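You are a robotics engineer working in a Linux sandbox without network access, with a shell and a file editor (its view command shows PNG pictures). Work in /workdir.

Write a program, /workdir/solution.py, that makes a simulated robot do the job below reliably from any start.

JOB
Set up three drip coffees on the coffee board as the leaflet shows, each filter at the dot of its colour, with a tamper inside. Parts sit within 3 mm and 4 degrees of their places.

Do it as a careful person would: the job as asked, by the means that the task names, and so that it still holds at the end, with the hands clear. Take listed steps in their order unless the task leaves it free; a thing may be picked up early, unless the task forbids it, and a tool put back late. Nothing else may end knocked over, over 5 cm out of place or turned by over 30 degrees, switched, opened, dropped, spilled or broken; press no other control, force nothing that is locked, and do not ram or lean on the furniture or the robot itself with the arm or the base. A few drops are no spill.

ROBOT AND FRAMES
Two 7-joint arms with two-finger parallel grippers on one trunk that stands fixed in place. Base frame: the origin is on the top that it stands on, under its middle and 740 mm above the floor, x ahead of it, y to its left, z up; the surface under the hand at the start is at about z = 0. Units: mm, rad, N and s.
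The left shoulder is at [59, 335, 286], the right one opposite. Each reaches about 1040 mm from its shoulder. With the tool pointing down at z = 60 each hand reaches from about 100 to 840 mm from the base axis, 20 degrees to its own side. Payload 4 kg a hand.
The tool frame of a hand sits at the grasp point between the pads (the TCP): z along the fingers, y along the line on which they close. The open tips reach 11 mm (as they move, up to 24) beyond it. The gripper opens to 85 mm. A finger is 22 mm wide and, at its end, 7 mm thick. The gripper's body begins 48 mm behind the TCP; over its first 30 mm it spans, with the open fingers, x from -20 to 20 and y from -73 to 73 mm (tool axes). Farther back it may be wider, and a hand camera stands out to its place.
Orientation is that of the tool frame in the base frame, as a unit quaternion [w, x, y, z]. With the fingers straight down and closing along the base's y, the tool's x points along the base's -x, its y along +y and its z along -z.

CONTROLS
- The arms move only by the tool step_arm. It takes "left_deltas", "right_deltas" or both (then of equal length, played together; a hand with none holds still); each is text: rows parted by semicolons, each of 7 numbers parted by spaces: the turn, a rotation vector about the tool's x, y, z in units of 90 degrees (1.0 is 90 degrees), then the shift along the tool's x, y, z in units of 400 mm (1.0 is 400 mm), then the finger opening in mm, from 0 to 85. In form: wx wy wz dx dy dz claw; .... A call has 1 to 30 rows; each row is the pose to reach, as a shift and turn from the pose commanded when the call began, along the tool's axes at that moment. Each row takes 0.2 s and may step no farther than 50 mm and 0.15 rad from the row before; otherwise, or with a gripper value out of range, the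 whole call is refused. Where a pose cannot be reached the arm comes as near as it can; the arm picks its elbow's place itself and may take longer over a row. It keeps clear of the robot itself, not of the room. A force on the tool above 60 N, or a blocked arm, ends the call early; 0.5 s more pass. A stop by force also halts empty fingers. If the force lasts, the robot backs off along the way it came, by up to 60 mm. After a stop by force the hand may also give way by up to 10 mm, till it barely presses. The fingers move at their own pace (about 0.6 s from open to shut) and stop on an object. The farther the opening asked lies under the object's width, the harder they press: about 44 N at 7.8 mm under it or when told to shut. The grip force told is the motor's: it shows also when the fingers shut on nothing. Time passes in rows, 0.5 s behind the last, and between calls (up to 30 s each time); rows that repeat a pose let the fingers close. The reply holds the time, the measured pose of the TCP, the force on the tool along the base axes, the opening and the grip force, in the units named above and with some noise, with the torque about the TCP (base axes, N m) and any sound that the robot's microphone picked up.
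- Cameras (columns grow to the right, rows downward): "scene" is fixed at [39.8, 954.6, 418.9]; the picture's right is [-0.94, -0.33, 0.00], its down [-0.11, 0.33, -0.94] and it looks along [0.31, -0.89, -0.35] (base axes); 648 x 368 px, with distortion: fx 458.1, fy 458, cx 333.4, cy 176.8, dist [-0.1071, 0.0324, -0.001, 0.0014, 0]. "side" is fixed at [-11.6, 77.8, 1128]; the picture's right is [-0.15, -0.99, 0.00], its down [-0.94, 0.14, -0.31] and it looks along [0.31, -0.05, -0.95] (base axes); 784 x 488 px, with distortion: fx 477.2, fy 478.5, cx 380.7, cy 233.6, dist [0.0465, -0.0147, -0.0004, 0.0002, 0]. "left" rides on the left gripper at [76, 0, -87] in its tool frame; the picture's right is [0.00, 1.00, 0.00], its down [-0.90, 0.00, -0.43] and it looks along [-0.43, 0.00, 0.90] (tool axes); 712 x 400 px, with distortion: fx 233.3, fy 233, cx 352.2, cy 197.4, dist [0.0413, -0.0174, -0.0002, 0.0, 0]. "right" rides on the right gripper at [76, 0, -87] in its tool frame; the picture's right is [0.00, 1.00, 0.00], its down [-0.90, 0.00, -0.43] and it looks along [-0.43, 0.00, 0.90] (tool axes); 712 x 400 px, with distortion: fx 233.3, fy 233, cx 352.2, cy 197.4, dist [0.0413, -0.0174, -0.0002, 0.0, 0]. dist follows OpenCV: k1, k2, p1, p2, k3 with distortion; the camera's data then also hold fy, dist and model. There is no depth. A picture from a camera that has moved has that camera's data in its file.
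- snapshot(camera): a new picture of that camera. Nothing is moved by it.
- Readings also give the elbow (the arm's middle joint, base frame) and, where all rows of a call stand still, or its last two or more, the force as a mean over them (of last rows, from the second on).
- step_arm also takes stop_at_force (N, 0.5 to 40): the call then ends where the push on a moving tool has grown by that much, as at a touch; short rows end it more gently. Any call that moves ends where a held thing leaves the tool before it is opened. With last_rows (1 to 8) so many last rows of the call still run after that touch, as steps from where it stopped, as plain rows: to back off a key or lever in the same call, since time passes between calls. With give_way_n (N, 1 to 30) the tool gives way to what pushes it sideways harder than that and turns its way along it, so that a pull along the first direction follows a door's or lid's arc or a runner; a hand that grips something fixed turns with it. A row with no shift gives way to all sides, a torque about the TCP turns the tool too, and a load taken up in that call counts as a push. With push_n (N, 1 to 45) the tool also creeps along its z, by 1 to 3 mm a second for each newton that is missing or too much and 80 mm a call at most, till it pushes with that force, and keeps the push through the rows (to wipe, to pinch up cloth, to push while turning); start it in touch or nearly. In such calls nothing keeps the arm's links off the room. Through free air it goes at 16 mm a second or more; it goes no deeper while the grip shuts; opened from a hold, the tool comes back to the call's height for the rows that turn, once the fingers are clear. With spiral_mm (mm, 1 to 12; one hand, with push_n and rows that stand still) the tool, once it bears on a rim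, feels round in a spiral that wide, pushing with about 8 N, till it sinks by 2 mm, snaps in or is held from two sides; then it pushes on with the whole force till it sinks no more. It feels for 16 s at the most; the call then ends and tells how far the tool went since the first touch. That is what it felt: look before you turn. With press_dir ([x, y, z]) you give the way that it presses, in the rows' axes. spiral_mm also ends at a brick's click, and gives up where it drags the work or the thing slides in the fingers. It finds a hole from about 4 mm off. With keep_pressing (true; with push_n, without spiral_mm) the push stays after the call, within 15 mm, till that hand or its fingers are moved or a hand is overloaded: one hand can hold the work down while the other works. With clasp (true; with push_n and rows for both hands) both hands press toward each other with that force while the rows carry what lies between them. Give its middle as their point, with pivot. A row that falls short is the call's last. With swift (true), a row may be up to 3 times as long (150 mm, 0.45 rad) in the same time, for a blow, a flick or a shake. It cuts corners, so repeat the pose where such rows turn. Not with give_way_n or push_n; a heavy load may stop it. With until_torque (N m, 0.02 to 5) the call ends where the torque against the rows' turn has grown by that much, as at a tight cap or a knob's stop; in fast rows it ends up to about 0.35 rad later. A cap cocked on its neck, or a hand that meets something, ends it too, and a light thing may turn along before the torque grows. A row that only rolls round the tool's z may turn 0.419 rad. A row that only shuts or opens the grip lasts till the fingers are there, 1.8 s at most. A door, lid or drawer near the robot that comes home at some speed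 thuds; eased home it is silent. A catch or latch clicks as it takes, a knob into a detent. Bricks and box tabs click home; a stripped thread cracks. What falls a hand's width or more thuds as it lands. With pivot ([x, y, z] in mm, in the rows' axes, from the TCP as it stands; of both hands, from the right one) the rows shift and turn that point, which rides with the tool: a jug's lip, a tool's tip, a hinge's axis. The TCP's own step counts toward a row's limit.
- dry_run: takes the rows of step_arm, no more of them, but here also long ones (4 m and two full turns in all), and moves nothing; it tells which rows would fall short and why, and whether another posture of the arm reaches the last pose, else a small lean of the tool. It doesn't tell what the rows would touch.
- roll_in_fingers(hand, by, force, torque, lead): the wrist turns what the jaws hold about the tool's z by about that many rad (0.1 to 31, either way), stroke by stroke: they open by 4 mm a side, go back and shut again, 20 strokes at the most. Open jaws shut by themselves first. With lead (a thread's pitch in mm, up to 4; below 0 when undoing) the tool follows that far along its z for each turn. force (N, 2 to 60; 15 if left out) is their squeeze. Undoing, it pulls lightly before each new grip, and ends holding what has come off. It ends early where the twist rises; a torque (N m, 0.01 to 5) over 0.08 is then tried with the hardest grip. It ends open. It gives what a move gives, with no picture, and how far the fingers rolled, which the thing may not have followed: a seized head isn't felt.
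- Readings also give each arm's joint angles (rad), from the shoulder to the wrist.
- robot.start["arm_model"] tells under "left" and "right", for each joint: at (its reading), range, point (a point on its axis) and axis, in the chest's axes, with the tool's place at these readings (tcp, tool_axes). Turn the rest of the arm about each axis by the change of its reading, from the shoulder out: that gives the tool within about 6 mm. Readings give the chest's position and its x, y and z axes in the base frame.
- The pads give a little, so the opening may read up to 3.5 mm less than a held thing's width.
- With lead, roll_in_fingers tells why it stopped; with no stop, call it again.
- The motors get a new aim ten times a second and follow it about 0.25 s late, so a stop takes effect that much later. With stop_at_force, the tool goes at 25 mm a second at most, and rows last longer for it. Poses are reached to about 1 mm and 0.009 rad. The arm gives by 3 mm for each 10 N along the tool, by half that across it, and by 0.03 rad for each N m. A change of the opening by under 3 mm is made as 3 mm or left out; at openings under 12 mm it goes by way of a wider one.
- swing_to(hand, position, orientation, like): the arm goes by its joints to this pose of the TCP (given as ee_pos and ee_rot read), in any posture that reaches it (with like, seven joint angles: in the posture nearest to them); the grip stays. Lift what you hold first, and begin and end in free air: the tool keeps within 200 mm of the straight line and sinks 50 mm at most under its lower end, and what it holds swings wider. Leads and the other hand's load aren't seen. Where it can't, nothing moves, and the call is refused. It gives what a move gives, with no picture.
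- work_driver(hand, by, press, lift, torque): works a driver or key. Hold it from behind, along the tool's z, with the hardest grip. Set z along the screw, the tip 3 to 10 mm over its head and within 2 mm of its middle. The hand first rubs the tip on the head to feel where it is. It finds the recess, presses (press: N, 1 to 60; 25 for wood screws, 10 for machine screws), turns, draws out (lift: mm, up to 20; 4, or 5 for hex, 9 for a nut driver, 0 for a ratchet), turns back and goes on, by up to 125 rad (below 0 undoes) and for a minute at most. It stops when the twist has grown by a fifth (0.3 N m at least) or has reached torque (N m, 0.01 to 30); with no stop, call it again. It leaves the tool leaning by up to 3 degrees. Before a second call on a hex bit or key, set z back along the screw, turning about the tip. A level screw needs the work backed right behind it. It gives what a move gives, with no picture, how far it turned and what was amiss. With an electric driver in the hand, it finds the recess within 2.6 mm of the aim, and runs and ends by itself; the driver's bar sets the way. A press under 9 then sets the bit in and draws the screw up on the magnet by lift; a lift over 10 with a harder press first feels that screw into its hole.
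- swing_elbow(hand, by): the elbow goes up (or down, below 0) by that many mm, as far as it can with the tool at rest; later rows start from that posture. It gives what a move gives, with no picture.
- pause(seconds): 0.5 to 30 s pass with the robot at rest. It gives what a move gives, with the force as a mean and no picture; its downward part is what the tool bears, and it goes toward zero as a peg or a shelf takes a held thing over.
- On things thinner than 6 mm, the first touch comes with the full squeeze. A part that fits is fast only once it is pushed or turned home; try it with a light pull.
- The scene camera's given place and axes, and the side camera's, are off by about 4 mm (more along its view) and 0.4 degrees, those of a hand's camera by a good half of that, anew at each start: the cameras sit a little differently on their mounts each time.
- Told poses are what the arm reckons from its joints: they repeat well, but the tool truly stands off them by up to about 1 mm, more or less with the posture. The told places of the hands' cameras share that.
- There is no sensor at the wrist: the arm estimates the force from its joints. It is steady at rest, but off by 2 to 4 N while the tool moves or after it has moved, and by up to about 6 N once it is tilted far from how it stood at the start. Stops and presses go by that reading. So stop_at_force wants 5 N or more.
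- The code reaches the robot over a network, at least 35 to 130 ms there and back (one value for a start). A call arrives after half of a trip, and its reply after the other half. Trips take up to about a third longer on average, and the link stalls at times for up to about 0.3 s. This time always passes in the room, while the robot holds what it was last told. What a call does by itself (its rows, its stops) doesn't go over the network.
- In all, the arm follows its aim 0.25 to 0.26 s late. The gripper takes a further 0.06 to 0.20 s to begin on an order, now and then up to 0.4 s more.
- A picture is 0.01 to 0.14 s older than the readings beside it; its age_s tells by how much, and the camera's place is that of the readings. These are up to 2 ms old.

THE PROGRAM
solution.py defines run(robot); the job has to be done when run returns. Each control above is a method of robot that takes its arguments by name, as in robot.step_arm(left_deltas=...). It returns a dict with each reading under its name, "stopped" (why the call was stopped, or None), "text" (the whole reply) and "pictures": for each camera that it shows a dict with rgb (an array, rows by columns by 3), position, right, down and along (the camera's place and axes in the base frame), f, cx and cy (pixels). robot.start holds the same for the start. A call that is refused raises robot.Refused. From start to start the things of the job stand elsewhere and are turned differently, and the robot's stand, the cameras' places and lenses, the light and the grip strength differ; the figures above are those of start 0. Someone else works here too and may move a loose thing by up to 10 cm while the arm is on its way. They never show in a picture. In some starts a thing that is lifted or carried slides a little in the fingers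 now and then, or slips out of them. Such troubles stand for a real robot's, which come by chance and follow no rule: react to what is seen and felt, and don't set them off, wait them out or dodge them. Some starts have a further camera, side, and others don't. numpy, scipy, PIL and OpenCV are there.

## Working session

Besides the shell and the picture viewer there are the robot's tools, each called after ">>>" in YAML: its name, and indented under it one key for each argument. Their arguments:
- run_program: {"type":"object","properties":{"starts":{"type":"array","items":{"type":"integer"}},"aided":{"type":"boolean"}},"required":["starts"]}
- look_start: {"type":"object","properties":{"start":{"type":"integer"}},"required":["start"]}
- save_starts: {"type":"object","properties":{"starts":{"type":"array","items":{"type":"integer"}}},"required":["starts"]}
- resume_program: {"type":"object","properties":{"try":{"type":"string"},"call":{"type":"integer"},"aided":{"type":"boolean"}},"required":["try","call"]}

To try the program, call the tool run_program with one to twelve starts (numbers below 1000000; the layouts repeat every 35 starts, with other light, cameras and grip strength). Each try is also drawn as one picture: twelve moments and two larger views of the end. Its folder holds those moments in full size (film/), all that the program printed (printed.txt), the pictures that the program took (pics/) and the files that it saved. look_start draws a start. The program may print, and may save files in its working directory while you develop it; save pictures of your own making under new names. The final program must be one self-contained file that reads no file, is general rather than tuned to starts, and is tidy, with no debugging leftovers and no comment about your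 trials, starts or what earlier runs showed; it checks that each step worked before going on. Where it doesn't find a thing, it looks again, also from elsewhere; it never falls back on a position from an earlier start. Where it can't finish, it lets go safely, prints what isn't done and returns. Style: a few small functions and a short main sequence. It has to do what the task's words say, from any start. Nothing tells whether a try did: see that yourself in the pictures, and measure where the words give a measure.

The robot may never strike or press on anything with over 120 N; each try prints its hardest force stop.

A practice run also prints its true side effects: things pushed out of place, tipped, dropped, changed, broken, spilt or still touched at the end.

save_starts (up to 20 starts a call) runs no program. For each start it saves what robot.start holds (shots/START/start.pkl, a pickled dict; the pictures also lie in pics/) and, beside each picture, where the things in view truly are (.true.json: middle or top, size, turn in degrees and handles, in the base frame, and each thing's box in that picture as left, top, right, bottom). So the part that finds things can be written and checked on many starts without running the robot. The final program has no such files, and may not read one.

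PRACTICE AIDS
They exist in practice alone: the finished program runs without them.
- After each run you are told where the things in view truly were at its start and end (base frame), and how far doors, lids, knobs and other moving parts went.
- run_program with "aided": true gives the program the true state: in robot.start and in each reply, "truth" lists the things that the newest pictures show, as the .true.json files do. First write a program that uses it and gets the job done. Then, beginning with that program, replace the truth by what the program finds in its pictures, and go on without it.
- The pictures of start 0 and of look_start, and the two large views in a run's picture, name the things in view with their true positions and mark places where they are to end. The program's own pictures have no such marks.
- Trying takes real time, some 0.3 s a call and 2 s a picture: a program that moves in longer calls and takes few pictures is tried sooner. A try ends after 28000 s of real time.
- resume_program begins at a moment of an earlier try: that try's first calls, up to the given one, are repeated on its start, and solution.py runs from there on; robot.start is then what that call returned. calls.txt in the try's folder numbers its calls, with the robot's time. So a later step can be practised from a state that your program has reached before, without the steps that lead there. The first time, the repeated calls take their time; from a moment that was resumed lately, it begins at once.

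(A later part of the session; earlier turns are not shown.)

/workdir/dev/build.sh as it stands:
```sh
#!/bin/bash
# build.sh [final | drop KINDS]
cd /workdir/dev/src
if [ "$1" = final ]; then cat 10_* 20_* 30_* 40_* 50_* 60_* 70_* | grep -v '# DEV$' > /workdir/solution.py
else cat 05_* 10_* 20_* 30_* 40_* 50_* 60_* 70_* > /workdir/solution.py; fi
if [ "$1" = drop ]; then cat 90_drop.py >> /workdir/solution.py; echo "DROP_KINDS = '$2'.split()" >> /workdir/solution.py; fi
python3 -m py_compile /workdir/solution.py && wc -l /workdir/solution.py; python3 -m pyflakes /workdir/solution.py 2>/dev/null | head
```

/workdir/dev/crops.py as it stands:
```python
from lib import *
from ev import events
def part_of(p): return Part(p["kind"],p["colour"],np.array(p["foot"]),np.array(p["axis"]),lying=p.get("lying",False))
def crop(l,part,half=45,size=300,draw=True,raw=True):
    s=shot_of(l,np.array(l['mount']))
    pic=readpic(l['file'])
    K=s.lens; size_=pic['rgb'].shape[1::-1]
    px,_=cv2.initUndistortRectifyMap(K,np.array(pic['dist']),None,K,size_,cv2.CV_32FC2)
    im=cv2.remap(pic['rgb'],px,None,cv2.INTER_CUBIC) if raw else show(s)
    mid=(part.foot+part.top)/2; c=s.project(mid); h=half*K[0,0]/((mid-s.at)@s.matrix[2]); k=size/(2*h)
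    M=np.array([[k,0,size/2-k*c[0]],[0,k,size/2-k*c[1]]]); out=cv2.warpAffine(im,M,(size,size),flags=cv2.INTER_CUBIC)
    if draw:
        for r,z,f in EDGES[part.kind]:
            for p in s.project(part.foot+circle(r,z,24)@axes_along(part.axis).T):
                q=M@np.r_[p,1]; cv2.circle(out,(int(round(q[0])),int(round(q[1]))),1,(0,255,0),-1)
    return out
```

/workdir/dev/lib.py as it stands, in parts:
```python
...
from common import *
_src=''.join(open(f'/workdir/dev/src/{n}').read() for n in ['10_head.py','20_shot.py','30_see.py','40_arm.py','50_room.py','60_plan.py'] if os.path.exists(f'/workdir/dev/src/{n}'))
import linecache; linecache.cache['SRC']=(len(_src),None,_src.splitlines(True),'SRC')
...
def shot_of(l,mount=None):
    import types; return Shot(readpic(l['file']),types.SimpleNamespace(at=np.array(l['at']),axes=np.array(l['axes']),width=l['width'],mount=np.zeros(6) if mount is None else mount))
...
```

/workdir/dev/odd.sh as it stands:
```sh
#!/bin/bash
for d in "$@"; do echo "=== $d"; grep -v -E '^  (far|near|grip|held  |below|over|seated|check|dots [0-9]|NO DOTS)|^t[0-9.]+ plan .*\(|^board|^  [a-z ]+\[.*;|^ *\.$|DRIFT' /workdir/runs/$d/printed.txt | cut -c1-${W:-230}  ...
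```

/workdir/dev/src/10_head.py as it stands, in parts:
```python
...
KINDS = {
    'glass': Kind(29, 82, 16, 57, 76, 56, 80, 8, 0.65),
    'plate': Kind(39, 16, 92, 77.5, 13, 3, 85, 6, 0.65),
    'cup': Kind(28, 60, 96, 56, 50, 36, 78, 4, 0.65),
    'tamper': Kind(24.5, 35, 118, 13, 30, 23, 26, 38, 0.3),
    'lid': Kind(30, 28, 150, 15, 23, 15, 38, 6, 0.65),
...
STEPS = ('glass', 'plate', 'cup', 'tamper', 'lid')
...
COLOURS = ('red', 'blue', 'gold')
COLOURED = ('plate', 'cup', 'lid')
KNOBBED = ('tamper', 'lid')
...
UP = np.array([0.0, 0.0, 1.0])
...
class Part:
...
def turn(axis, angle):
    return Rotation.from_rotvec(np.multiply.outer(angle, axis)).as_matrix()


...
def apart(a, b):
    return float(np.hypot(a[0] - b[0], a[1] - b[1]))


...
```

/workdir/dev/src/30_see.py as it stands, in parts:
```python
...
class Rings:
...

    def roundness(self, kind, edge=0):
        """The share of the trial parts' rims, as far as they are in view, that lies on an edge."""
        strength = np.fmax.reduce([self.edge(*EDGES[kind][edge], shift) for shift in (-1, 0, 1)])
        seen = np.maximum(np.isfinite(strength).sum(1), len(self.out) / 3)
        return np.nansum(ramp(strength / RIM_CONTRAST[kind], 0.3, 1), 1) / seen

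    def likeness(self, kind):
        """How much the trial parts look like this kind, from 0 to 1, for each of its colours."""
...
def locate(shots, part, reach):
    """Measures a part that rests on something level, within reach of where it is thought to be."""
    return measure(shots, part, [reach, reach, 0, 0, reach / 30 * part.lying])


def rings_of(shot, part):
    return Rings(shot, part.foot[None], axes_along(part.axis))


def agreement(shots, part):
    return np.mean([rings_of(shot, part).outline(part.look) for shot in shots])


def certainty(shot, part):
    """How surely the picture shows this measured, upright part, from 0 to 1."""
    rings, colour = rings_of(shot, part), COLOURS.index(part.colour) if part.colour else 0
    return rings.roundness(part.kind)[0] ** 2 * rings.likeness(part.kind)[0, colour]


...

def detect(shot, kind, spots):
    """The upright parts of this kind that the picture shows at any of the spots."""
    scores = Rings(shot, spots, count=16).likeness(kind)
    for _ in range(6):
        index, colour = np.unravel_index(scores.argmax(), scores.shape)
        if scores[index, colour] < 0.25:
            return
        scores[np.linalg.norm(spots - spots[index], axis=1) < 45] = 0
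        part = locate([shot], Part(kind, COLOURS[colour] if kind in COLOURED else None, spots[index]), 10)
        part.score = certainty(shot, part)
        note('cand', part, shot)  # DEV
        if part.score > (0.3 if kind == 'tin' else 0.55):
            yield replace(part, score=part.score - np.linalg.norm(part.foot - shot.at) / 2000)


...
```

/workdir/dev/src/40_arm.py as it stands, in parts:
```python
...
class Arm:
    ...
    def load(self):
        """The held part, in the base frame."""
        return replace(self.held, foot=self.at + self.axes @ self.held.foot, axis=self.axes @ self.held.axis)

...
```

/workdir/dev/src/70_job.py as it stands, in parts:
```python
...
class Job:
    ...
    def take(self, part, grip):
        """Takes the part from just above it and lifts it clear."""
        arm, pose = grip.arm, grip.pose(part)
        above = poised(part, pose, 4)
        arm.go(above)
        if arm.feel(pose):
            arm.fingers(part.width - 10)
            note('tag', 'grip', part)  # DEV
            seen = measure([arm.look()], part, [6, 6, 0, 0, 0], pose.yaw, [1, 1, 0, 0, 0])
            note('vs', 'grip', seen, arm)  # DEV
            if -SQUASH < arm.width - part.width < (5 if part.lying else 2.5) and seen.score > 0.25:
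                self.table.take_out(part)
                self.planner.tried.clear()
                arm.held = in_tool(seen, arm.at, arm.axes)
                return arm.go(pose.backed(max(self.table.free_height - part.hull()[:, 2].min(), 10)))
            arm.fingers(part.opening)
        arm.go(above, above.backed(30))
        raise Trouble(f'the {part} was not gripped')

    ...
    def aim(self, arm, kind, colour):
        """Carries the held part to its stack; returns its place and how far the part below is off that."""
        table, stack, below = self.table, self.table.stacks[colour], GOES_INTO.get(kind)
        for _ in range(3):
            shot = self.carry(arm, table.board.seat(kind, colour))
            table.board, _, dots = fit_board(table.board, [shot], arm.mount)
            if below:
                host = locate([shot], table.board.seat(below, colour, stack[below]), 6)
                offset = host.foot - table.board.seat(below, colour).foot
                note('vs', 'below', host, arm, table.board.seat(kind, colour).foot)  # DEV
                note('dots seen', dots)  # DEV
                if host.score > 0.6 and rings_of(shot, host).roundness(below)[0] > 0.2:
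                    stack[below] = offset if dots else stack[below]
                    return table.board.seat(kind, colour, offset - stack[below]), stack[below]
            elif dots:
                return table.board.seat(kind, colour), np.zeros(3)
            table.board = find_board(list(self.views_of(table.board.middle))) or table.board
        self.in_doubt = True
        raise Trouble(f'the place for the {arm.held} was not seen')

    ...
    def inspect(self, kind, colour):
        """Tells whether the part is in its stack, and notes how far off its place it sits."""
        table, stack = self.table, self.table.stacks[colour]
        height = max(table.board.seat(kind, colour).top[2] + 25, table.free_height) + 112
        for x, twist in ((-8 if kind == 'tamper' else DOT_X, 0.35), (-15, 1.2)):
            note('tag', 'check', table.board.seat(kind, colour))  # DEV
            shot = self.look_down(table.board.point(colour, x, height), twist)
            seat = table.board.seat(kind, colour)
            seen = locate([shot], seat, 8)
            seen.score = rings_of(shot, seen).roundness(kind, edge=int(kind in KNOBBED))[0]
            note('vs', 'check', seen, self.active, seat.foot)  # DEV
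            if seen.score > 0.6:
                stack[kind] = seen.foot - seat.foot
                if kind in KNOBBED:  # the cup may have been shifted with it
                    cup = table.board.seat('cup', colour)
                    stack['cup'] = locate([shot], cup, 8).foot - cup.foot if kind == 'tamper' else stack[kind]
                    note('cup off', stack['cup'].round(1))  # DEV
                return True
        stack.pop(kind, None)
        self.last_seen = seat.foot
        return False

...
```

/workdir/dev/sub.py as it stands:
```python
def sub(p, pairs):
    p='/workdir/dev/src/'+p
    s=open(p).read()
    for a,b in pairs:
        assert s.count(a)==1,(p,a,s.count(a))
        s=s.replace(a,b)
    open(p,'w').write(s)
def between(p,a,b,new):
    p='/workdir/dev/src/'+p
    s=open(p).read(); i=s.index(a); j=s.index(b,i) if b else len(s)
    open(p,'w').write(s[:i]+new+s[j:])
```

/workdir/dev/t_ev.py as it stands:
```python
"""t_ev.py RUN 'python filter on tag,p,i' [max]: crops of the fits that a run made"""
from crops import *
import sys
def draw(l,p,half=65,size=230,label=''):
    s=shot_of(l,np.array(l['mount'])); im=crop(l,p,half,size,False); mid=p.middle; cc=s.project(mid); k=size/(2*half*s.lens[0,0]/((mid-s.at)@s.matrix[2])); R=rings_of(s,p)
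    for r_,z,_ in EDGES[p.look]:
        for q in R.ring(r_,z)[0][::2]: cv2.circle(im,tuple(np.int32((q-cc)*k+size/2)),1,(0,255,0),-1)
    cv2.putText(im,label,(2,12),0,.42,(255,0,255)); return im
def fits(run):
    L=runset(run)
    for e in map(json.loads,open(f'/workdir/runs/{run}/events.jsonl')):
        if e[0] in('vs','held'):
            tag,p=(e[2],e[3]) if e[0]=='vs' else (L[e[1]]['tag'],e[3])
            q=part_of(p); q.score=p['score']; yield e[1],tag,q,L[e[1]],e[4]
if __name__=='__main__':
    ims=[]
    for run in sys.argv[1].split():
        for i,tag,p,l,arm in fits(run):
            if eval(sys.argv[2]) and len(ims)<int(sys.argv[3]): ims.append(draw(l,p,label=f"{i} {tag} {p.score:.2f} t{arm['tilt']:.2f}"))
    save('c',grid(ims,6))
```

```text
                                                                                                                                                                                                                                                                                                                                                                                                                                                                                                                                                                                                                                                                                                                                                                                                                                                                                                                                                                                                                                                                                                                                                                                                                                                                                                                                                                                                                                                                                                                                                                                                                                                                                             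                                                                                                                                                                                                                                                                                                                                                                                   .

start 62: the program ran to its end; ended at 560 s after 375 calls; force stops 0; side effects: none; picture: runs/031_start62/film.png
truly, at the start (base frame, mm): small coffee glass middle [158.0, -52.0, 41.0], turned 31.0 degrees; red drip plate middle [373.0, 271.0, 8.0], turned -96.0 degrees; red filter cup middle [148.0, -490.0, 30.0], turned -53.0 degrees; coffee tamper middle [295.0, -501.0, 18.0], turned 10.0 degrees; red filter lid middle [342.0, -398.0, 14.0], turned 176.0 degrees; small coffee glass middle [526.0, 104.0, 41.0], turned -28.0 degrees; blue drip plate middle [516.0, 337.0, 8.0], turned -117.0 degrees; blue filter cup middle [155.0, -258.0, 30.0], turned -106.0 degrees; coffee tamper middle [328.0, -613.0, 18.0], turned 33.0 degrees; blue filter lid middle [214.0, -374.0, 14.0], turned 27.0 degrees; small coffee glass middle [182.0, 99.0, 41.0], turned 72.0 degrees; gold drip plate middle [156.0, 241.0, 8.0], turned -159.0 degrees; gold filter cup middle [466.0, -103.0, 30.0], turned -52.0 degrees; coffee tamper middle [544.0, -538.0, 18.0], turned 136.0 degrees; gold filter lid middle [462.0, -286.0, 14.0], turned 111.0 degrees; coffee board middle [338.0, -100.0, 12.0], turned -90.0 degrees
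truly, at the end (base frame, mm): small coffee glass middle [344.0, -99.0, 57.0], turned -45.0 degrees; red drip plate middle [345.0, 8.0, 100.0], turned -149.0 degrees; red filter cup middle [344.0, 8.0, 126.0], turned 73.0 degrees; coffee tamper middle [344.0, 9.0, 136.0], turned 95.0 degrees; red filter lid middle [345.0, 8.0, 164.0], turned -121.0 degrees; blue drip plate middle [345.0, -99.0, 100.0], turned 172.0 degrees; blue filter cup middle [344.0, -100.0, 126.0], turned -29.0 degrees; coffee tamper middle [345.0, -208.0, 136.0], turned 103.0 degrees; blue filter lid middle [344.0, -100.0, 164.0], turned -173.0 degrees; small coffee glass middle [344.0, 9.0, 57.0], turned 86.0 degrees; gold drip plate middle [345.0, -207.0, 100.0], turned 137.0 degrees; gold filter cup middle [344.0, -207.0, 126.0], turned -43.0 degrees; coffee tamper middle [345.0, -100.0, 136.0], turned -161.0 degrees; gold filter lid middle [344.0, -208.0, 164.0], turned 173.0 degrees
 0 w 14.7 in tool [0.3 -0.3 40.0]
  held  [0.1 0.8 0.1] lean -0.2 score 1.00 err [-1.4 0.9 -0.0] tilt 1 tool tilt -0.00
  below gold cup score 1.00 err [-0.7 0.4 0.0] tilt 0 off [0.3 0.3]
  held  [0.2 0.1 0.2] lean -0.2 score 0.99 err [-1.5 0.7 0.5] tilt 1 tool tilt 0.00
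  over gold lid [0.0 -0.7 11.0]
  seated gold lid [0.1 -0.5 -0.0]
  check gold lid score 0.90 err [-0.6 1.0 0.0] tilt 0 off [-0.3 -0.5]
  cup off [-0.3 -0.5  0. ]
All three coffees are set up.
robot time 560.2 wall 998 cpu 55
                                                                                                                                                                                                                                                                                                                                                                                                                                                                                                                                                                                                                                                                                                                                                                                                                                                                                                                                                                                                                                                                                                                                                                                                                                                                                                                                                                                                                                                                                                                                                                                                                                                                                                                                                                                                                                                                                                                                                                                                                                                                                .

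start 63: the program ran to its end; ended at 642 s after 435 calls; force stops 0; side effects: none; picture: runs/031_start63/film.png
truly, at the start (base frame, mm): small coffee glass middle [342.0, 525.0, 41.0], turned -44.0 degrees; red drip plate middle [477.0, 406.0, 8.0], turned 170.0 degrees; red filter cup middle [448.0, -368.0, 30.0], turned -113.0 degrees; coffee tamper middle [267.0, -280.0, 18.0], turned -63.0 degrees; red filter lid middle [663.0, -265.0, 14.0], turned 26.0 degrees; small coffee glass middle [249.0, 357.0, 41.0], turned 179.0 degrees; blue drip plate middle [456.0, 569.0, 8.0], turned -37.0 degrees; blue filter cup middle [476.0, -101.0, 30.0], turned -22.0 degrees; coffee tamper middle [418.0, -283.0, 18.0], turned 79.0 degrees; blue filter lid middle [298.0, -125.0, 14.0], turned -56.0 degrees; small coffee glass middle [123.0, 123.0, 41.0], turned -104.0 degrees; gold drip plate middle [369.0, 400.0, 8.0], turned 10.0 degrees; gold filter cup middle [149.0, -255.0, 30.0], turned 76.0 degrees; coffee tamper middle [520.0, -255.0, 18.0], turned -22.0 degrees; gold filter lid middle [341.0, -374.0, 14.0], turned 54.0 degrees; coffee tin lid middle [650.0, 500.0, 92.0], turned -90.0 degrees
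truly, at the end (base frame, mm): small coffee glass middle [345.0, -8.0, 57.0], turned -139.0 degrees; red drip plate middle [343.0, 208.0, 100.0], turned 168.0 degrees; red filter cup middle [344.0, 208.0, 126.0], turned -45.0 degrees; coffee tamper middle [344.0, 208.0, 136.0], turned -59.0 degrees; red filter lid middle [344.0, 208.0, 164.0], turned 96.0 degrees; small coffee glass middle [345.0, 207.0, 57.0], turned 148.0 degrees; blue drip plate middle [343.0, 101.0, 100.0], turned -69.0 degrees; blue filter cup middle [343.0, 100.0, 126.0], turned -1.0 degrees; coffee tamper middle [344.0, 100.0, 136.0], turned 128.0 degrees; blue filter lid middle [344.0, 100.0, 164.0], turned -40.0 degrees; small coffee glass middle [344.0, 101.0, 57.0], turned -115.0 degrees; gold drip plate middle [343.0, -9.0, 100.0], turned 19.0 degrees; gold filter cup middle [345.0, -8.0, 126.0], turned -155.0 degrees; coffee tamper middle [344.0, -8.0, 136.0], turned 17.0 degrees; gold filter lid middle [345.0, -8.0, 164.0], turned 116.0 degrees
 tilt 0 w 14.8 in tool [0.3 0.7 39.6]
  held  [0.2 -0.3 -0.1] lean -0.2 score 1.00 err [0.5 0.8 -0.1] tilt 0 tool tilt -0.00
  below gold cup score 0.99 err [1.2 0.3 0.0] tilt 0 off [0.7 -0.6]
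  held  [0.1 -0.1 0.2] lean 0.0 score 1.00 err [0.8 0.6 0.3] tilt 0 tool tilt -0.00
  over gold lid [-0.7 -0.4 11.1]
  seated gold lid [0.4 0.1 -0.0]
  check gold lid score 0.87 err [0.6 0.3 0.0] tilt 0 off [0.6 0.1]
  cup off [0.6 0.1 0. ]
All three coffees are set up.
robot time 641.8 wall 1092 cpu 61
                                                                                                                                                                                                                                                                                                                                                                                                                                                                                                                                                                                                                                                                                                                                                                                                                                                                                                                                                                                                                                                                                                                                                                                                                                                                                                                                                                                                                                                                                                                                                                                                                                                                                                                                                                                                                                                                                                                                                                                                                                                                                .

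start 64: the program ran to its end; ended at 617 s after 392 calls; force stops 0; side effects: none; picture: runs/031_start64/film.png
truly, at the start (base frame, mm): small coffee glass middle [206.0, 52.0, 41.0], turned -26.0 degrees; red drip plate middle [537.0, 291.0, 8.0], turned -180.0 degrees; red filter cup middle [459.0, -5.0, 30.0], turned -40.0 degrees; coffee tamper middle [151.0, -239.0, 18.0], turned 64.0 degrees; red filter lid middle [468.0, -226.0, 14.0], turned 66.0 degrees; small coffee glass middle [115.0, 199.0, 41.0], turned -13.0 degrees; blue drip plate middle [501.0, 403.0, 8.0], turned 65.0 degrees; blue filter cup middle [235.0, -450.0, 30.0], turned -33.0 degrees; coffee tamper middle [229.0, -355.0, 18.0], turned -26.0 degrees; blue filter lid middle [507.0, -456.0, 14.0], turned -59.0 degrees; small coffee glass middle [460.0, 124.0, 41.0], turned -165.0 degrees; gold drip plate middle [251.0, 237.0, 8.0], turned 170.0 degrees; gold filter cup middle [202.0, -72.0, 30.0], turned 13.0 degrees; coffee tamper middle [391.0, -351.0, 18.0], turned -124.0 degrees; gold filter lid middle [367.0, -267.0, 14.0], turned 1.0 degrees; leaflet middle [653.0, -3.0, 133.0], turned -94.0 degrees
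truly, at the end (base frame, mm): small coffee glass middle [345.0, 0.0, 57.0], turned -27.0 degrees; red drip plate middle [344.0, 109.0, 100.0], turned 119.0 degrees; red filter cup middle [344.0, 109.0, 126.0], turned -37.0 degrees; coffee tamper middle [344.0, 110.0, 136.0], turned -119.0 degrees; red filter lid middle [344.0, 108.0, 164.0], turned 106.0 degrees; small coffee glass middle [345.0, -108.0, 57.0], turned -59.0 degrees; blue drip plate middle [344.0, 0.0, 100.0], turned -10.0 degrees; blue filter cup middle [343.0, 0.0, 126.0], turned 65.0 degrees; coffee tamper middle [345.0, -108.0, 136.0], turned -103.0 degrees; blue filter lid middle [344.0, 0.0, 164.0], turned 8.0 degrees; small coffee glass middle [345.0, 109.0, 57.0], turned -176.0 degrees; gold drip plate middle [345.0, -108.0, 100.0], turned 61.0 degrees; gold filter cup middle [344.0, -108.0, 126.0], turned -55.0 degrees; coffee tamper middle [344.0, 1.0, 136.0], turned -72.0 degrees; gold filter lid middle [344.0, -108.0, 164.0], turned 28.0 degrees
 in tool [-0.9 -0.7 39.4]
  held  [0.2 -0.3 -0.2] lean -0.3 score 0.93 err [-0.1 -0.9 0.0] tilt 1 tool tilt -0.00
  below gold cup score 1.00 err [0.1 -1.0 0.0] tilt 0 off [-0.2 -0.1]
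  held  [0.0 -0.0 -0.4] lean -0.1 score 1.00 err [-0.1 -0.9 -0.9] tilt 1 tool tilt 0.00
  over gold lid [0.3 -0.0 10.9]
  seated gold lid [0.1 -0.3 0.1]
  check gold lid score 0.87 err [0.0 -0.9 -0.0] tilt 0 off [0.1 -0.1]
  cup off [ 0.1 -0.1  0. ]
All three coffees are set up.
robot time 617.2 wall 1042 cpu 59
                                                                                                                                                                                                                                                                                                                                                                                                                                                                                                                                                                                                                                                                                                                                                                                                                                                                                                                                                                                                                                                                                                                                                                                                                                                                                                                                                                                                                                                                                                                                                                                                                                                                                                                                                                                                                                                                                                                                                                                                                                                                                .

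start 65: the program ran to its end; ended at 582 s after 378 calls; force stops 0; side effects: none; picture: runs/031_start65/film.png
truly, at the start (base frame, mm): small coffee glass middle [476.0, -2.0, 41.0], turned 80.0 degrees; red drip plate middle [471.0, 112.0, 8.0], turned -71.0 degrees; red filter cup middle [209.0, 9.0, 30.0], turned -36.0 degrees; coffee tamper middle [223.0, -152.0, 18.0], turned -130.0 degrees; red filter lid middle [172.0, -501.0, 14.0], turned -8.0 degrees; small coffee glass middle [119.0, 201.0, 41.0], turned -49.0 degrees; blue drip plate middle [479.0, 299.0, 8.0], turned -170.0 degrees; blue filter cup middle [407.0, -499.0, 30.0], turned 159.0 degrees; coffee tamper middle [258.0, -347.0, 18.0], turned 75.0 degrees; blue filter lid middle [362.0, -296.0, 14.0], turned -162.0 degrees; small coffee glass middle [374.0, 254.0, 41.0], turned -19.0 degrees; gold drip plate middle [354.0, 466.0, 8.0], turned 118.0 degrees; gold filter cup middle [578.0, -309.0, 30.0], turned -105.0 degrees; coffee tamper middle [511.0, -496.0, 18.0], turned 175.0 degrees; gold filter lid middle [190.0, -265.0, 14.0], turned 106.0 degrees; leaflet middle [648.0, 41.0, 133.0], turned -89.0 degrees
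truly, at the end (base frame, mm): small coffee glass middle [345.0, -1.0, 57.0], turned 106.0 degrees; red drip plate middle [345.0, 108.0, 100.0], turned -141.0 degrees; red filter cup middle [344.0, 108.0, 126.0], turned -9.0 degrees; coffee tamper middle [345.0, 108.0, 136.0], turned -97.0 degrees; red filter lid middle [344.0, 109.0, 164.0], turned 107.0 degrees; small coffee glass middle [344.0, -108.0, 57.0], turned -169.0 degrees; blue drip plate middle [345.0, 0.0, 100.0], turned 144.0 degrees; blue filter cup middle [344.0, 0.0, 126.0], turned -111.0 degrees; coffee tamper middle [344.0, 1.0, 136.0], turned 129.0 degrees; blue filter lid middle [344.0, 0.0, 164.0], turned -119.0 degrees; small coffee glass middle [345.0, 109.0, 57.0], turned -43.0 degrees; gold drip plate middle [344.0, -109.0, 100.0], turned 21.0 degrees; gold filter cup middle [344.0, -108.0, 126.0], turned -55.0 degrees; coffee tamper middle [344.0, -108.0, 136.0], turned -126.0 degrees; gold filter lid middle [344.0, -107.0, 164.0], turned -93.0 degrees
1.0 0.3 -6.0] lean -0.1 score 0.83 err [1.0 -0.2 -0.8] tilt 0 tool tilt -0.42
  dots 0 rms  [0.0 0.0] [0.00] 
  below gold cup score 1.00 err [-1.1 0.6 0.0] tilt 0 off [-0.0 0.3]
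  NO DOTS
  held  [-0.5 0.1 0.3] lean -0.4 score 0.89 err [0.1 0.4 -0.6] tilt 0 tool tilt -0.42
  over gold lid [-0.6 0.2 11.3]
  seated gold lid [0.0 -0.0 -0.6]
  check gold lid score 0.92 err [-0.1 -0.3 0.0] tilt 0 off [0.4 0.5]
  cup off [0.4 0.5 0. ]
All three coffees are set up.
robot time 581.7 wall 1022 cpu 54
                                                                                                                                                                                                                                                                                                                                                                                                                                                                                                                                                                                                                                                                                                                                                                                                                                                                                                                                                                                                                                                                                                                                                                                                                                                                                                                                                                                                                                                                                                                                                                                                                                                                                                                                                                                                                                                                                                                                                                                                                                                                                .

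start 67: the program ran to its end; ended at 651 s after 413 calls; force stops 0; side effects: none; picture: runs/031_start67/film.png
truly, at the start (base frame, mm): small coffee glass middle [213.0, 337.0, 41.0], turned -28.0 degrees; red drip plate middle [404.0, 427.0, 8.0], turned -159.0 degrees; red filter cup middle [460.0, -36.0, 30.0], turned 117.0 degrees; coffee tamper middle [202.0, -417.0, 18.0], turned 52.0 degrees; red filter lid middle [375.0, -134.0, 14.0], turned 168.0 degrees; small coffee glass middle [221.0, 59.0, 41.0], turned 88.0 degrees; blue drip plate middle [420.0, 544.0, 8.0], turned -96.0 degrees; blue filter cup middle [120.0, 58.0, 30.0], turned -74.0 degrees; coffee tamper middle [453.0, -265.0, 18.0], turned 131.0 degrees; blue filter lid middle [364.0, -381.0, 14.0], turned -11.0 degrees; small coffee glass middle [465.0, 222.0, 41.0], turned -44.0 degrees; gold drip plate middle [140.0, 445.0, 8.0], turned -31.0 degrees; gold filter cup middle [454.0, 55.0, 30.0], turned -7.0 degrees; coffee tamper middle [457.0, -358.0, 18.0], turned -140.0 degrees; gold filter lid middle [114.0, -60.0, 14.0], turned -160.0 degrees; leaflet middle [636.0, 85.0, 133.0], turned -88.0 degrees
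truly, at the end (base frame, mm): small coffee glass middle [344.0, -8.0, 57.0], turned -95.0 degrees; red drip plate middle [344.0, 208.0, 100.0], turned -168.0 degrees; red filter cup middle [344.0, 209.0, 126.0], turned 154.0 degrees; coffee tamper middle [345.0, -8.0, 136.0], turned -38.0 degrees; red filter lid middle [345.0, 208.0, 164.0], turned -147.0 degrees; small coffee glass middle [344.0, 100.0, 57.0], turned 153.0 degrees; blue drip plate middle [344.0, 102.0, 100.0], turned -121.0 degrees; blue filter cup middle [344.0, 100.0, 126.0], turned -84.0 degrees; coffee tamper middle [345.0, 210.0, 136.0], turned -177.0 degrees; blue filter lid middle [344.0, 100.0, 164.0], turned 55.0 degrees; small coffee glass middle [344.0, 209.0, 57.0], turned -52.0 degrees; gold drip plate middle [343.0, -7.0, 100.0], turned 57.0 degrees; gold filter cup middle [345.0, -8.0, 126.0], turned -67.0 degrees; coffee tamper middle [343.0, 100.0, 136.0], turned -79.0 degrees; gold filter lid middle [345.0, -7.0, 164.0], turned -130.0 degrees
  [0.4 0.2 0.2] lean -0.4 score 1.00 err [-0.8 0.7 -0.5] tilt 1 tool tilt 0.21
  dots 0 rms  [0.0 0.0] [0.00] 
  below gold cup score 1.00 err [-0.7 0.8 0.0] tilt 0 off [0.8 -0.2]
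  NO DOTS
  held  [0.1 -0.1 -0.2] lean -0.1 score 1.00 err [-0.6 0.6 -0.5] tilt 1 tool tilt 0.22
  over gold lid [0.2 0.2 10.8]
  seated gold lid [-0.1 0.4 -0.0]
  check gold lid score 0.87 err [-0.7 0.3 0.0] tilt 0 off [0.9 0.6]
  cup off [0.9 0.6 0. ]
All three coffees are set up.
robot time 650.8 wall 1072 cpu 65
                                                                                                                                                                                                                                                                                                                                                                                                                                                                                                                                                                                                                                                                                                                                                                                                                                                                                                                                                                                                                                                                                                                                                                                                                                                                                                                                                                                                                                                                                                                                                                                                                                                                                                                                                                                                                                                                                                                                                                                                                                                                                .

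start 68: the program ran to its end; ended at 624 s after 403 calls; force stops 0; side effects: none; picture: runs/031_start68/film.png
truly, at the start (base frame, mm): small coffee glass middle [272.0, 352.0, 41.0], turned 75.0 degrees; red drip plate middle [375.0, 418.0, 8.0], turned -103.0 degrees; red filter cup middle [99.0, -180.0, 30.0], turned 36.0 degrees; coffee tamper middle [203.0, -341.0, 18.0], turned -176.0 degrees; red filter lid middle [460.0, -313.0, 14.0], turned -30.0 degrees; small coffee glass middle [191.0, 103.0, 41.0], turned 151.0 degrees; blue drip plate middle [407.0, 575.0, 8.0], turned 30.0 degrees; blue filter cup middle [368.0, -385.0, 30.0], turned -179.0 degrees; coffee tamper middle [364.0, -222.0, 18.0], turned 138.0 degrees; blue filter lid middle [616.0, -219.0, 14.0], turned 105.0 degrees; small coffee glass middle [454.0, 128.0, 41.0], turned 21.0 degrees; gold drip plate middle [225.0, 561.0, 8.0], turned -45.0 degrees; gold filter cup middle [222.0, -174.0, 30.0], turned 118.0 degrees; coffee tamper middle [540.0, -124.0, 18.0], turned 142.0 degrees; gold filter lid middle [174.0, -27.0, 14.0], turned 144.0 degrees; leaflet middle [642.0, 193.0, 133.0], turned -93.0 degrees
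truly, at the end (base frame, mm): small coffee glass middle [345.0, -8.0, 57.0], turned -1.0 degrees; red drip plate middle [345.0, 208.0, 100.0], turned -111.0 degrees; red filter cup middle [345.0, 208.0, 126.0], turned 99.0 degrees; coffee tamper middle [345.0, -9.0, 136.0], turned 123.0 degrees; red filter lid middle [345.0, 207.0, 164.0], turned 30.0 degrees; small coffee glass middle [344.0, 100.0, 57.0], turned -144.0 degrees; blue drip plate middle [345.0, 100.0, 100.0], turned 1.0 degrees; blue filter cup middle [344.0, 100.0, 126.0], turned -96.0 degrees; coffee tamper middle [344.0, 100.0, 136.0], turned 174.0 degrees; blue filter lid middle [345.0, 100.0, 164.0], turned 150.0 degrees; small coffee glass middle [344.0, 208.0, 57.0], turned 25.0 degrees; gold drip plate middle [346.0, -9.0, 100.0], turned -165.0 degrees; gold filter cup middle [344.0, -8.0, 126.0], turned 126.0 degrees; coffee tamper middle [345.0, 207.0, 136.0], turned -179.0 degrees; gold filter lid middle [345.0, -8.0, 164.0], turned 120.0 degrees
w 14.9 in tool [1.3 -0.4 39.8]
  held SLID [0.1 0.1 -3.3] lean -0.2 score 1.00 err [0.6 0.1 0.4] tilt 0 tool tilt 0.00
  below gold cup score 1.00 err [1.1 -0.6 0.0] tilt 0 off [0.0 -0.3]
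  held  [0.1 0.1 -0.1] lean -0.2 score 1.00 err [1.1 0.4 0.8] tilt 0 tool tilt 0.01
  over gold lid [-0.0 -0.1 10.8]
  seated gold lid [0.4 -0.2 0.3]
  check gold lid score 0.88 err [0.3 -0.2 0.0] tilt 0 off [0.4 -0.4]
  cup off [ 0.4 -0.4  0. ]
All three coffees are set up.
robot time 623.7 wall 1061 cpu 64
                                                                                                                                                                                                                                                                                                                                                                                                                                                                                                                                                                                                                                                                                                                                                                                                                                                                                                                                                                                                                                                                                                                                                                                                                                                                                                                                                                                                                                                                                                                                                                                                                                                                                                                                                                                                                                                                                                                                                                                                                                                                                .

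start 69: the program ran to its end; ended at 567 s after 380 calls; force stops 0; side effects: none; picture: runs/031_start69/film.png
truly, at the start (base frame, mm): small coffee glass middle [199.0, 304.0, 41.0], turned 108.0 degrees; red drip plate middle [313.0, 577.0, 8.0], turned -2.0 degrees; red filter cup middle [372.0, -40.0, 30.0], turned 53.0 degrees; coffee tamper middle [231.0, -36.0, 18.0], turned 10.0 degrees; red filter lid middle [133.0, 169.0, 14.0], turned -6.0 degrees; small coffee glass middle [296.0, 438.0, 41.0], turned 35.0 degrees; blue drip plate middle [423.0, 436.0, 8.0], turned 136.0 degrees; blue filter cup middle [221.0, -141.0, 30.0], turned -162.0 degrees; coffee tamper middle [337.0, -182.0, 18.0], turned 84.0 degrees; blue filter lid middle [440.0, -154.0, 14.0], turned 152.0 degrees; small coffee glass middle [470.0, 540.0, 41.0], turned -173.0 degrees; gold drip plate middle [106.0, 460.0, 8.0], turned -98.0 degrees; gold filter cup middle [463.0, 259.0, 30.0], turned 145.0 degrees; coffee tamper middle [562.0, -179.0, 18.0], turned 31.0 degrees; gold filter lid middle [467.0, 50.0, 14.0], turned -162.0 degrees; coffee tin lid middle [650.0, 600.0, 92.0], turned -90.0 degrees
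truly, at the end (base frame, mm): small coffee glass middle [345.0, 201.0, 57.0], turned 4.0 degrees; red drip plate middle [343.0, 309.0, 100.0], turned -34.0 degrees; red filter cup middle [345.0, 309.0, 126.0], turned 98.0 degrees; coffee tamper middle [345.0, 309.0, 136.0], turned 70.0 degrees; red filter lid middle [345.0, 309.0, 164.0], turned -67.0 degrees; small coffee glass middle [345.0, 308.0, 57.0], turned 7.0 degrees; blue drip plate middle [344.0, 201.0, 100.0], turned 66.0 degrees; blue filter cup middle [345.0, 201.0, 126.0], turned -85.0 degrees; coffee tamper middle [344.0, 200.0, 136.0], turned 117.0 degrees; blue filter lid middle [344.0, 201.0, 164.0], turned -171.0 degrees; small coffee glass middle [344.0, 92.0, 57.0], turned 166.0 degrees; gold drip plate middle [345.0, 91.0, 100.0], turned 61.0 degrees; gold filter cup middle [345.0, 92.0, 126.0], turned 25.0 degrees; gold filter lid middle [345.0, 92.0, 164.0], turned 163.0 degrees
ilt 1 w 14.8 in tool [0.5 0.1 40.2]
  held  [-0.1 0.5 -0.2] lean -0.2 score 1.00 err [0.2 0.5 -0.4] tilt 0 tool tilt 0.00
  below gold cup score 1.00 err [0.1 0.7 0.0] tilt 0 off [0.5 -0.1]
  held  [0.0 0.2 0.0] lean -0.1 score 1.00 err [0.1 0.8 -0.0] tilt 1 tool tilt 0.00
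  over gold lid [0.3 -0.1 11.2]
  seated gold lid [0.8 -0.0 -0.2]
  check gold lid score 0.91 err [0.3 0.7 0.0] tilt 0 off [0.6 -0.2]
  cup off [ 0.6 -0.2  0. ]
All three coffees are set up.
robot time 566.6 wall 981 cpu 56
                                                                                                                                                                                                                                                                                                                                                                                                                                                                                                                                                                                                                                                                                                                                                                                                                                                                                                                                                                                                                                                                                                                                                                                                                                                                                                                                                                                                                                                                                                                                                                                                                                                                                                                                                                                                                                                                                                                                                                                                                                                                                .
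```

```bash
cd /workdir/dev; ls ../runs | grep -c ^030; ls ../runs | grep ^030 | tr '\n' ' '; W=200 N=60 ./odd.sh $(ls /workdir/runs | grep -E '^03[01]') | grep -v -E "cup off|held SLID|^$|robot time|All three" | cut -c1-220; python3 - <<'E'
import json
for r,k in (('61','tamper'),('62','glass'),('69','tamper')):
    L=json.load(open(f'/workdir/runs/031_start{r}/piclog.json'))
    for l in L[::-1]:
        t=[(x['centre'],x['tilt']) for x in l['truth'] if k in x['name']]
        if len(t)==3: print(r,l['t'],t); break
E
grep -B6 -A3 "dots 3 rms 0.03 \[-2.6" ../runs/031_start72/printed.txt | cut -c1-150; grep "dots [1-9]" ../runs/031_start72/printed.txt
```

```text
0
=== 031_start31
t458.1 plan tamper [158 -402 0] None inf
=== 031_start52
t464.4 plan tamper [159 -411 0] None inf
=== 031_start60
=== 031_start61
=== 031_start62
=== 031_start63
  t357.8 ODD move right [476.7 -100.7 229.9] yaw -0.02 tilt 0.00 err [0.1 -0.1 -43.8] w 46.1 F [-0.4, -1.2, 0.7] q [0.13 0.58 -0.59 1.58 0.35 1.09 2.31] stopped in row 4 (right hand): the held thing l
the blue cup slipped out of the fingers; trying again
  t391.4 NEW blue cup [467 -126 0] 0.80 err [1.1 -0.3 0.0]
=== 031_start64
the red plate is not where it was; trying again
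  t234.8 NEW red plate [614 309 0] 0.79 err [0.0 0.9 0.0]
=== 031_start65
=== 031_start67
the red cup is not where it was; trying again
  fallen? red cup lying False [451 -118 30] head 0 agree [0.89 1.22 0.94] err [-1.1 0.8 0.0] tilt 0
=== 031_start68
  t186.4 ODD move left [292.3 365.7 195.2] yaw 0.62 tilt 0.21 err [-3.8 -2.0 -22.4] w 47.1 F [0.0, -1.3, 0.7] q [-0.49 0.18 -0.27 2.20 -0.04 0.96 2.77] stopped in row 4 (left hand): the held thing lef
the glass slipped out of the fingers; trying again
  fallen? glass lying False [275 355 41] head 0 agree [0.93 0.98 0.95] err [0.4 -0.3 0.0] tilt 0
=== 031_start69
  tight way 6
=== 031_start72
t465.7 plan tamper [168 -414 0] None inf
61 550.5 [([296.0, -157.0, 136.0], 0), ([294.0, 58.0, 136.0], 0), ([294.0, -50.0, 136.0], 0)]
62 554.2 [([344.0, -99.0, 57.0], 0), ([345.0, -208.0, 57.0], 0), ([344.0, 9.0, 57.0], 0)]
69 560.8 [([345.0, 309.0, 136.0], 0), ([344.0, 200.0, 136.0], 0), ([345.0, 92.0, 136.0], 0)]
  dots 0 rms  [0.0 0.0] [0.00] 
  below gold cup score 1.00 err [-0.2 -0.6 0.0] tilt 0 off [-2.4 -1.7]
  NO DOTS
  held  [0.2 -0.1 0.4] lean -0.1 score 1.00 err [-1.0 -1.0 -0.3] tilt 0 tool tilt -0.00
  over gold lid [0.7 0.1 10.7]
  seated gold lid [0.1 -0.1 0.2]
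  dots 3 rms 0.03 [-2.6 -1.3] [0.37] 
  check gold lid score 0.87 err [-0.9 -0.6 0.0] tilt 0 off [0.1 -0.6]
  cup off [ 0.1 -0.6  0. ]
All three coffees are set up.
  dots 16 rms 0.11 [-3.6 1.7] [-0.29] ('[1.0 1.4 0.1]', '[0.08 0.07 -0.01]')
  dots 17 rms 0.14 [-1.5 -0.6] [0.38] ('[0.9 -5.4 0.2]', '[-0.07 -0.24 -0.14]')
  dots 1 rms 0.0 [-1.5 -1.2] [-0.03] 
  dots 3 rms 0.11 [1.4 -0.1] [-0.00] 
  dots 1 rms 0.0 [1.5 1.4] [0.02] 
  dots 3 rms 0.1 [-2.5 -0.9] [0.44] 
  dots 2 rms 0.03 [2.5 0.5] [-0.63] 
  dots 1 rms 0.0 [-0.7 -1.5] [-0.00] 
  dots 2 rms 0.11 [2.1 0.9] [-0.45] 
  dots 3 rms 0.03 [-2.6 -1.3] [0.37] 
```

```bash
cd /workdir/dev; cat > t_marg.py <<'E'
import re,glob,sys,numpy as np
from collections import defaultdict
S=defaultdict(list); W=defaultdict(list); surv=defaultdict(list)
for f in [f for p in sys.argv[1:] for f in glob.glob(f'/workdir/runs/{p}/printed.txt')]:
    run=f.split('/')[-2]
    for x in open(f):
        m=re.match(r'  (grip|below|check) (?:red |blue |gold )?(\w+) score ([\d.]+)',x)
        if m: S[m[1],m[2]].append((float(m[3]),run))
        if m and m[1]=='grip': W[m[2]].append(float(re.search(r' w ([\d.]+)',x)[1]))
        m=re.match(r'  held .*score ([\d.]+)',x)
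        if m: S['held',''].append((float(m[1]),run))
        if re.match(r'  [a-z ]+\[.*;',x):
            for k,s in re.findall(r'(\w+) \[-?\d+ -?\d+\] ([\d.]+)',x): surv[k].append((float(s),run))
        m=re.match(r'board.*parts (\d+)',x)
        if m and m[1]!='16': print(run,x.strip())
for k,v in sorted(S.items()): v.sort(); print(k,len(v),[f'{s} {r[4:].replace("start","")}' for s,r in v[:4]],'p5',v[len(v)//20][0])
for k,v in W.items(): print(k,np.percentile(v,[0,1,50,99,100]).round(1))
for k,v in surv.items(): v.sort(); print('survey',k,v[:4])
E
python3 t_marg.py '025*' '027*' '031*'
```

```text
('below', 'cup') 212 ['0.93 24', '0.94 43', '0.96 50', '0.97 47'] p5 0.98
('below', 'glass') 111 ['0.64 39', '0.65 43', '0.67 46', '0.68 39'] p5 0.69
('below', 'plate') 105 ['0.67 63', '0.75 31', '0.81 62', '0.84 36'] p5 0.92
('check', 'cup') 115 ['0.89 67', '0.9 42', '0.9 48', '0.91 63'] p5 0.93
('check', 'glass') 104 ['0.95 17', '0.96 49', '0.98 49', '0.99 11'] p5 0.99
('check', 'lid') 108 ['0.61 45', '0.64 45', '0.65 42', '0.67 64'] p5 0.69
('check', 'plate') 116 ['0.97 63', '0.98 17', '0.98 36', '0.98 67'] p5 0.99
('check', 'tamper') 110 ['1.0 10', '1.0 10', '1.0 10', '1.0 10'] p5 1.0
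('grip', 'cup') 109 ['0.04 37', '0.9 35', '0.95 37', '0.97 43'] p5 0.99
('grip', 'glass') 103 ['0.29 31', '0.4 69', '0.42 41', '0.48 60'] p5 0.82
('grip', 'lid') 106 ['0.56 17', '0.79 48', '0.83 52', '0.86 45'] p5 0.91
('grip', 'plate') 111 ['0.69 67', '0.76 67', '0.79 11', '0.81 49'] p5 0.82
('grip', 'tamper') 109 ['0.86 17', '0.86 48', '0.87 61', '0.87 68'] p5 0.88
('held', '') 1064 ['0.37 41', '0.39 31', '0.5 31', '0.63 19'] p5 0.86
glass [56.3 56.3 57.1 57.5 57.7]
plate [74.8 75.1 76.8 77.7 77.8]
cup [46.  55.4 56.1 56.6 56.6]
tamper [12.7 12.7 12.8 13.  13. ]
lid [14.7 14.7 14.8 15.  15. ]
survey cup [(0.55, '027_start36'), (0.56, '025_start11'), (0.56, '025_start46'), (0.59, '025_start12')]
survey plate [(0.74, '025_start46'), (0.76, '027_start35'), (0.76, '031_start67'), (0.77, '025_start17')]
survey lid [(0.7, '031_start63'), (0.72, '027_start35'), (0.73, '027_start50'), (0.74, '031_start52')]
survey tamper [(0.69, '027_start41'), (0.73, '025_start47'), (0.74, '027_start48'), (0.75, '025_start10')]
survey glass [(0.64, '025_start17'), (0.66, '031_start52'), (0.7, '027_start41'), (0.71, '031_start60')]
survey tin [(0.2, '027_start36'), (0.23, '025_start19'), (0.25, '027_start49'), (0.28, '031_start69')]
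```

```bash
cd /workdir/dev; export OMP_NUM_THREADS=1 OPENBLAS_NUM_THREADS=1; cat > t_pres2.py <<'E'
from t_ev import *
import pickle
from multiprocessing import Pool
def feats(s,q):
    R=rings_of(s,q); c=COLOURS.index(q.colour) if q.colour else 0
    return R.roundness(q.kind,0)[0],R.roundness(q.kind,1)[0],agreement([s],q),R.likeness(q.kind)[0,c]
def work(run):
    rng=np.random.default_rng(1); out=[]
    for i,tag,p,l,arm in fits(run):
        if tag not in('below','check','grip') or p.lying: continue
        s=shot_of(l,np.array(l['mount'])); out.append((run,i,tag,p.kind,'present',*feats(s,p)))
        a=rng.uniform(0,7); d=rng.uniform(11,22); sh=d*np.array([np.cos(a),np.sin(a),0])
        if tag=='grip': sh=d*turn(UP,arm['yaw'])[:,0]*rng.choice([-1,1])
        q=locate([s],replace(p,foot=p.foot+sh),6)
        if apart(q.foot,p.foot)>3: out.append((run,i,tag,p.kind,'shifted',*feats(s,q)))
        if tag in('check','below') and p.kind!='lid':
            for k in STEPS[STEPS.index(p.kind)+1:][:2]:
                if tag=='below' and k in KNOBBED: continue
                cols=[t['name'].split()[0] for t in l['truth'] if 'plate' in t['name'] and apart(t['centre'],p.foot)<10] or ['red']
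                q=locate([s],Part(k,cols[0] if k in COLOURED else None,p.foot+UP*(KINDS[k].seat-KINDS[p.kind].seat)),8 if tag=='check' else 6)
                out.append((run,i,tag,k,'absent',*feats(s,q)))
    return out
if __name__=='__main__':
    runs=sorted(os.path.basename(d) for p in('02[57]','031') for d in glob.glob(f'/workdir/runs/{p}_*'))
    with Pool(2) as P: R=sum(P.map(work,runs),[])
    pickle.dump(R,open('pres2.pkl','wb'))
    for tag,kind in product(('grip','below','check'),STEPS):
        g=lambda w:np.array([r[5:] for r in R if r[2:5]==(tag,kind,w) and (w!='present' or max(r[5:7])>0.1)])
        if not len(g('present')): continue
        print(tag,kind,'present min/p3',g('present').min(0).round(2),np.percentile(g('present'),3,axis=0).round(2),*(f"| {w} max {g(w).max(0).round(2)}" for w in('shifted','absent') if len(g(w))))
E
time python3 t_pres2.py
```

```text
grip glass present min/p3 [0.26 0.04 0.22 0.16] [0.49 0.06 0.35 0.39] | shifted max [0.36 0.46 0.23 0.25]
grip plate present min/p3 [0.69 0.03 0.32 0.  ] [0.81 0.11 0.36 0.16] | shifted max [0.59 0.55 0.27 0.99]
grip cup present min/p3 [0.63 0.84 0.42 0.  ] [0.91 0.88 0.44 0.  ] | shifted max [0.75 1.   0.46 0.16]
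grip tamper present min/p3 [0.81 0.62 0.13 0.  ] [0.84 0.78 0.15 0.  ] | shifted max [0.89 0.97 0.14 0.56]
grip lid present min/p3 [0.56 0.3  0.21 0.  ] [0.86 0.4  0.3  0.  ] | shifted max [0.8  0.57 0.15 0.62]
below glass present min/p3 [0.6  0.48 0.58 0.52] [0.64 0.53 0.65 0.57] | shifted max [0.21 0.5  0.2  0.31]
below plate present min/p3 [0.67 0.33 0.43 0.69] [0.84 0.59 0.55 0.75] | shifted max [0.62 0.56 0.29 0.31] | absent max [0.42 0.73 0.31 0.  ]
below cup present min/p3 [0.31 0.9  0.56 0.21] [0.49 0.94 0.6  0.25] | shifted max [0.85 0.96 0.55 0.69] | absent max [0.84 1.   0.65 0.12]
check glass present min/p3 [0.95 0.74 1.03 0.62] [0.99 0.78 1.08 0.69] | shifted max [0.37 0.84 0.45 0.37]
check plate present min/p3 [0.97 0.51 0.53 0.88] [0.98 0.55 0.57 0.9 ] | shifted max [0.71 0.47 0.3  0.85] | absent max [0.31 0.68 0.34 0.01]
check cup present min/p3 [0.89 0.76 0.63 0.47] [0.91 0.82 0.67 0.5 ] | shifted max [0.65 0.66 0.37 0.12] | absent max [0.29 1.   0.46 0.1 ]
check tamper present min/p3 [0.94 1.   0.85 0.  ] [0.97 1.   0.9  0.  ] | shifted max [0.94 0.88 0.32 0.15] | absent max [1.   0.83 0.31 0.  ]
check lid present min/p3 [0.98 0.61 0.63 0.7 ] [0.98 0.67 0.64 0.71] | shifted max [0.63 0.39 0.2  0.14] | absent max [1.   0.62 0.5  0.48]
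real	2m3.342s
user	3m36.122s
sys	0m2.111s
```

```bash
cd /workdir/dev; python3 - <<'E'
import pickle,numpy as np
R=pickle.load(open('pres2.pkl','rb'))
F={'e0*a':lambda e0,e1,a,l:e0*a,'e0*e1*a':lambda e0,e1,a,l:e0*e1*a,'e0*a*l':lambda e0,e1,a,l:e0*a*l,'e0*e1':lambda e0,e1,a,l:e0*e1,'max*a':lambda e0,e1,a,l:max(e0,e1)*a}
for tag in('check','below','grip'):
  for n,f in F.items():
    s=f'{tag} {n:8}'
    for kind in('glass','plate','cup','tamper','lid'):
        g=lambda w:[f(*r[5:]) for r in R if r[2:5]==(tag,kind,w) and (w!='present' or max(r[5:7])>0.1)]
        if g('present'): s+=f" | {kind} {min(g('present')):.2f} vs {max(g('absent')+[0]):.2f}/{max(g('shifted')):.2f}"
    print(s)
print(np.percentile([r[5:] for r in R if r[2:5]==('check','lid','absent')],[50,90,99],axis=0).round(2))
E
```

```text
check e0*a     | glass 1.01 vs 0.00/0.16 | plate 0.52 vs 0.08/0.21 | cup 0.60 vs 0.12/0.22 | tamper 0.85 vs 0.25/0.29 | lid 0.63 vs 0.46/0.13
check e0*e1*a  | glass 0.81 vs 0.00/0.13 | plate 0.28 vs 0.04/0.09 | cup 0.47 vs 0.11/0.14 | tamper 0.85 vs 0.20/0.23 | lid 0.41 vs 0.23/0.01
check e0*a*l   | glass 0.74 vs 0.00/0.05 | plate 0.50 vs 0.00/0.16 | cup 0.32 vs 0.00/0.02 | tamper 0.00 vs 0.00/0.04 | lid 0.46 vs 0.13/0.02
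check e0*e1    | glass 0.74 vs 0.00/0.31 | plate 0.51 vs 0.12/0.29 | cup 0.76 vs 0.25/0.42 | tamper 0.94 vs 0.73/0.74 | lid 0.61 vs 0.47/0.06
check max*a    | glass 1.01 vs 0.00/0.36 | plate 0.52 vs 0.20/0.21 | cup 0.60 vs 0.46/0.24 | tamper 0.85 vs 0.25/0.29 | lid 0.63 vs 0.46/0.13
below e0*a     | glass 0.38 vs 0.00/0.04 | plate 0.29 vs 0.11/0.18 | cup 0.18 vs 0.46/0.41
below e0*e1*a  | glass 0.24 vs 0.00/0.02 | plate 0.10 vs 0.05/0.09 | cup 0.17 vs 0.44/0.39
below e0*a*l   | glass 0.21 vs 0.00/0.01 | plate 0.22 vs 0.00/0.05 | cup 0.12 vs 0.01/0.22
below e0*e1    | glass 0.37 vs 0.00/0.11 | plate 0.22 vs 0.18/0.30 | cup 0.31 vs 0.82/0.76
below max*a    | glass 0.38 vs 0.00/0.10 | plate 0.29 vs 0.21/0.18 | cup 0.55 vs 0.65/0.49
grip e0*a     | glass 0.06 vs 0.00/0.03 | plate 0.23 vs 0.00/0.13 | cup 0.28 vs 0.00/0.35 | tamper 0.12 vs 0.00/0.11 | lid 0.12 vs 0.00/0.10
grip e0*e1*a  | glass 0.02 vs 0.00/0.01 | plate 0.01 vs 0.00/0.06 | cup 0.27 vs 0.00/0.35 | tamper 0.10 vs 0.00/0.08 | lid 0.05 vs 0.00/0.04
grip e0*a*l   | glass 0.01 vs 0.00/0.01 | plate 0.00 vs 0.00/0.08 | cup 0.00 vs 0.00/0.00 | tamper 0.00 vs 0.00/0.05 | lid 0.00 vs 0.00/0.03
grip e0*e1    | glass 0.04 vs 0.00/0.07 | plate 0.03 vs 0.00/0.25 | cup 0.62 vs 0.00/0.75 | tamper 0.56 vs 0.00/0.59 | lid 0.23 vs 0.00/0.26
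grip max*a    | glass 0.07 vs 0.00/0.07 | plate 0.23 vs 0.00/0.13 | cup 0.41 vs 0.00/0.46 | tamper 0.12 vs 0.00/0.13 | lid 0.12 vs 0.00/0.10
[[0.77 0.09 0.31 0.  ]
 [0.88 0.51 0.44 0.41]
 [0.99 0.59 0.48 0.47]]
```

```bash
cd /workdir/dev; python3 - <<'E'
import pickle,numpy as np
R=pickle.load(open('pres2.pkl','rb'))
for w in('present','absent'): print(w,np.percentile([r[5]**2*r[8] for r in R if r[2:5]==('check','lid',w)],[0,50,100]).round(2))
from sub import *
sub('30_see.py',[('''def detect(shot, kind, spots):''','''def is_on_top(shot, part):
    """Whether a picture from above shows this measured part at the top of its stack."""
    fit = rings_of(shot, part).roundness(part.kind)[0] * agreement([shot], part)
    return fit > 0.38 and (part.kind != 'lid' or certainty(shot, part) > 0.45)  # a cup's rim can pass for a lid's


def detect(shot, kind, spots):''')])
sub('70_job.py',[('''            seen.score = rings_of(shot, seen).roundness(kind, edge=int(kind in KNOBBED))[0]
''','''            seen.score = rings_of(shot, seen).roundness(kind)[0] * agreement([shot], seen)  # DEV
'''),('''            if seen.score > 0.6:
''','''            if is_on_top(shot, seen):
'''),('host.score > 0.6 and','host.score > 0.5 and'),('and seen.score > 0.25:','and seen.score > 0.15:')])
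sub('30_see.py',[('''    def roundness(self, kind, edge=0):''','''    def roundness(self, kind, edge=0):''')])
E
./build.sh final
```

```text
present [0.67 0.73 0.77]
absent [0.   0.   0.32]
1445 /workdir/solution.py
```

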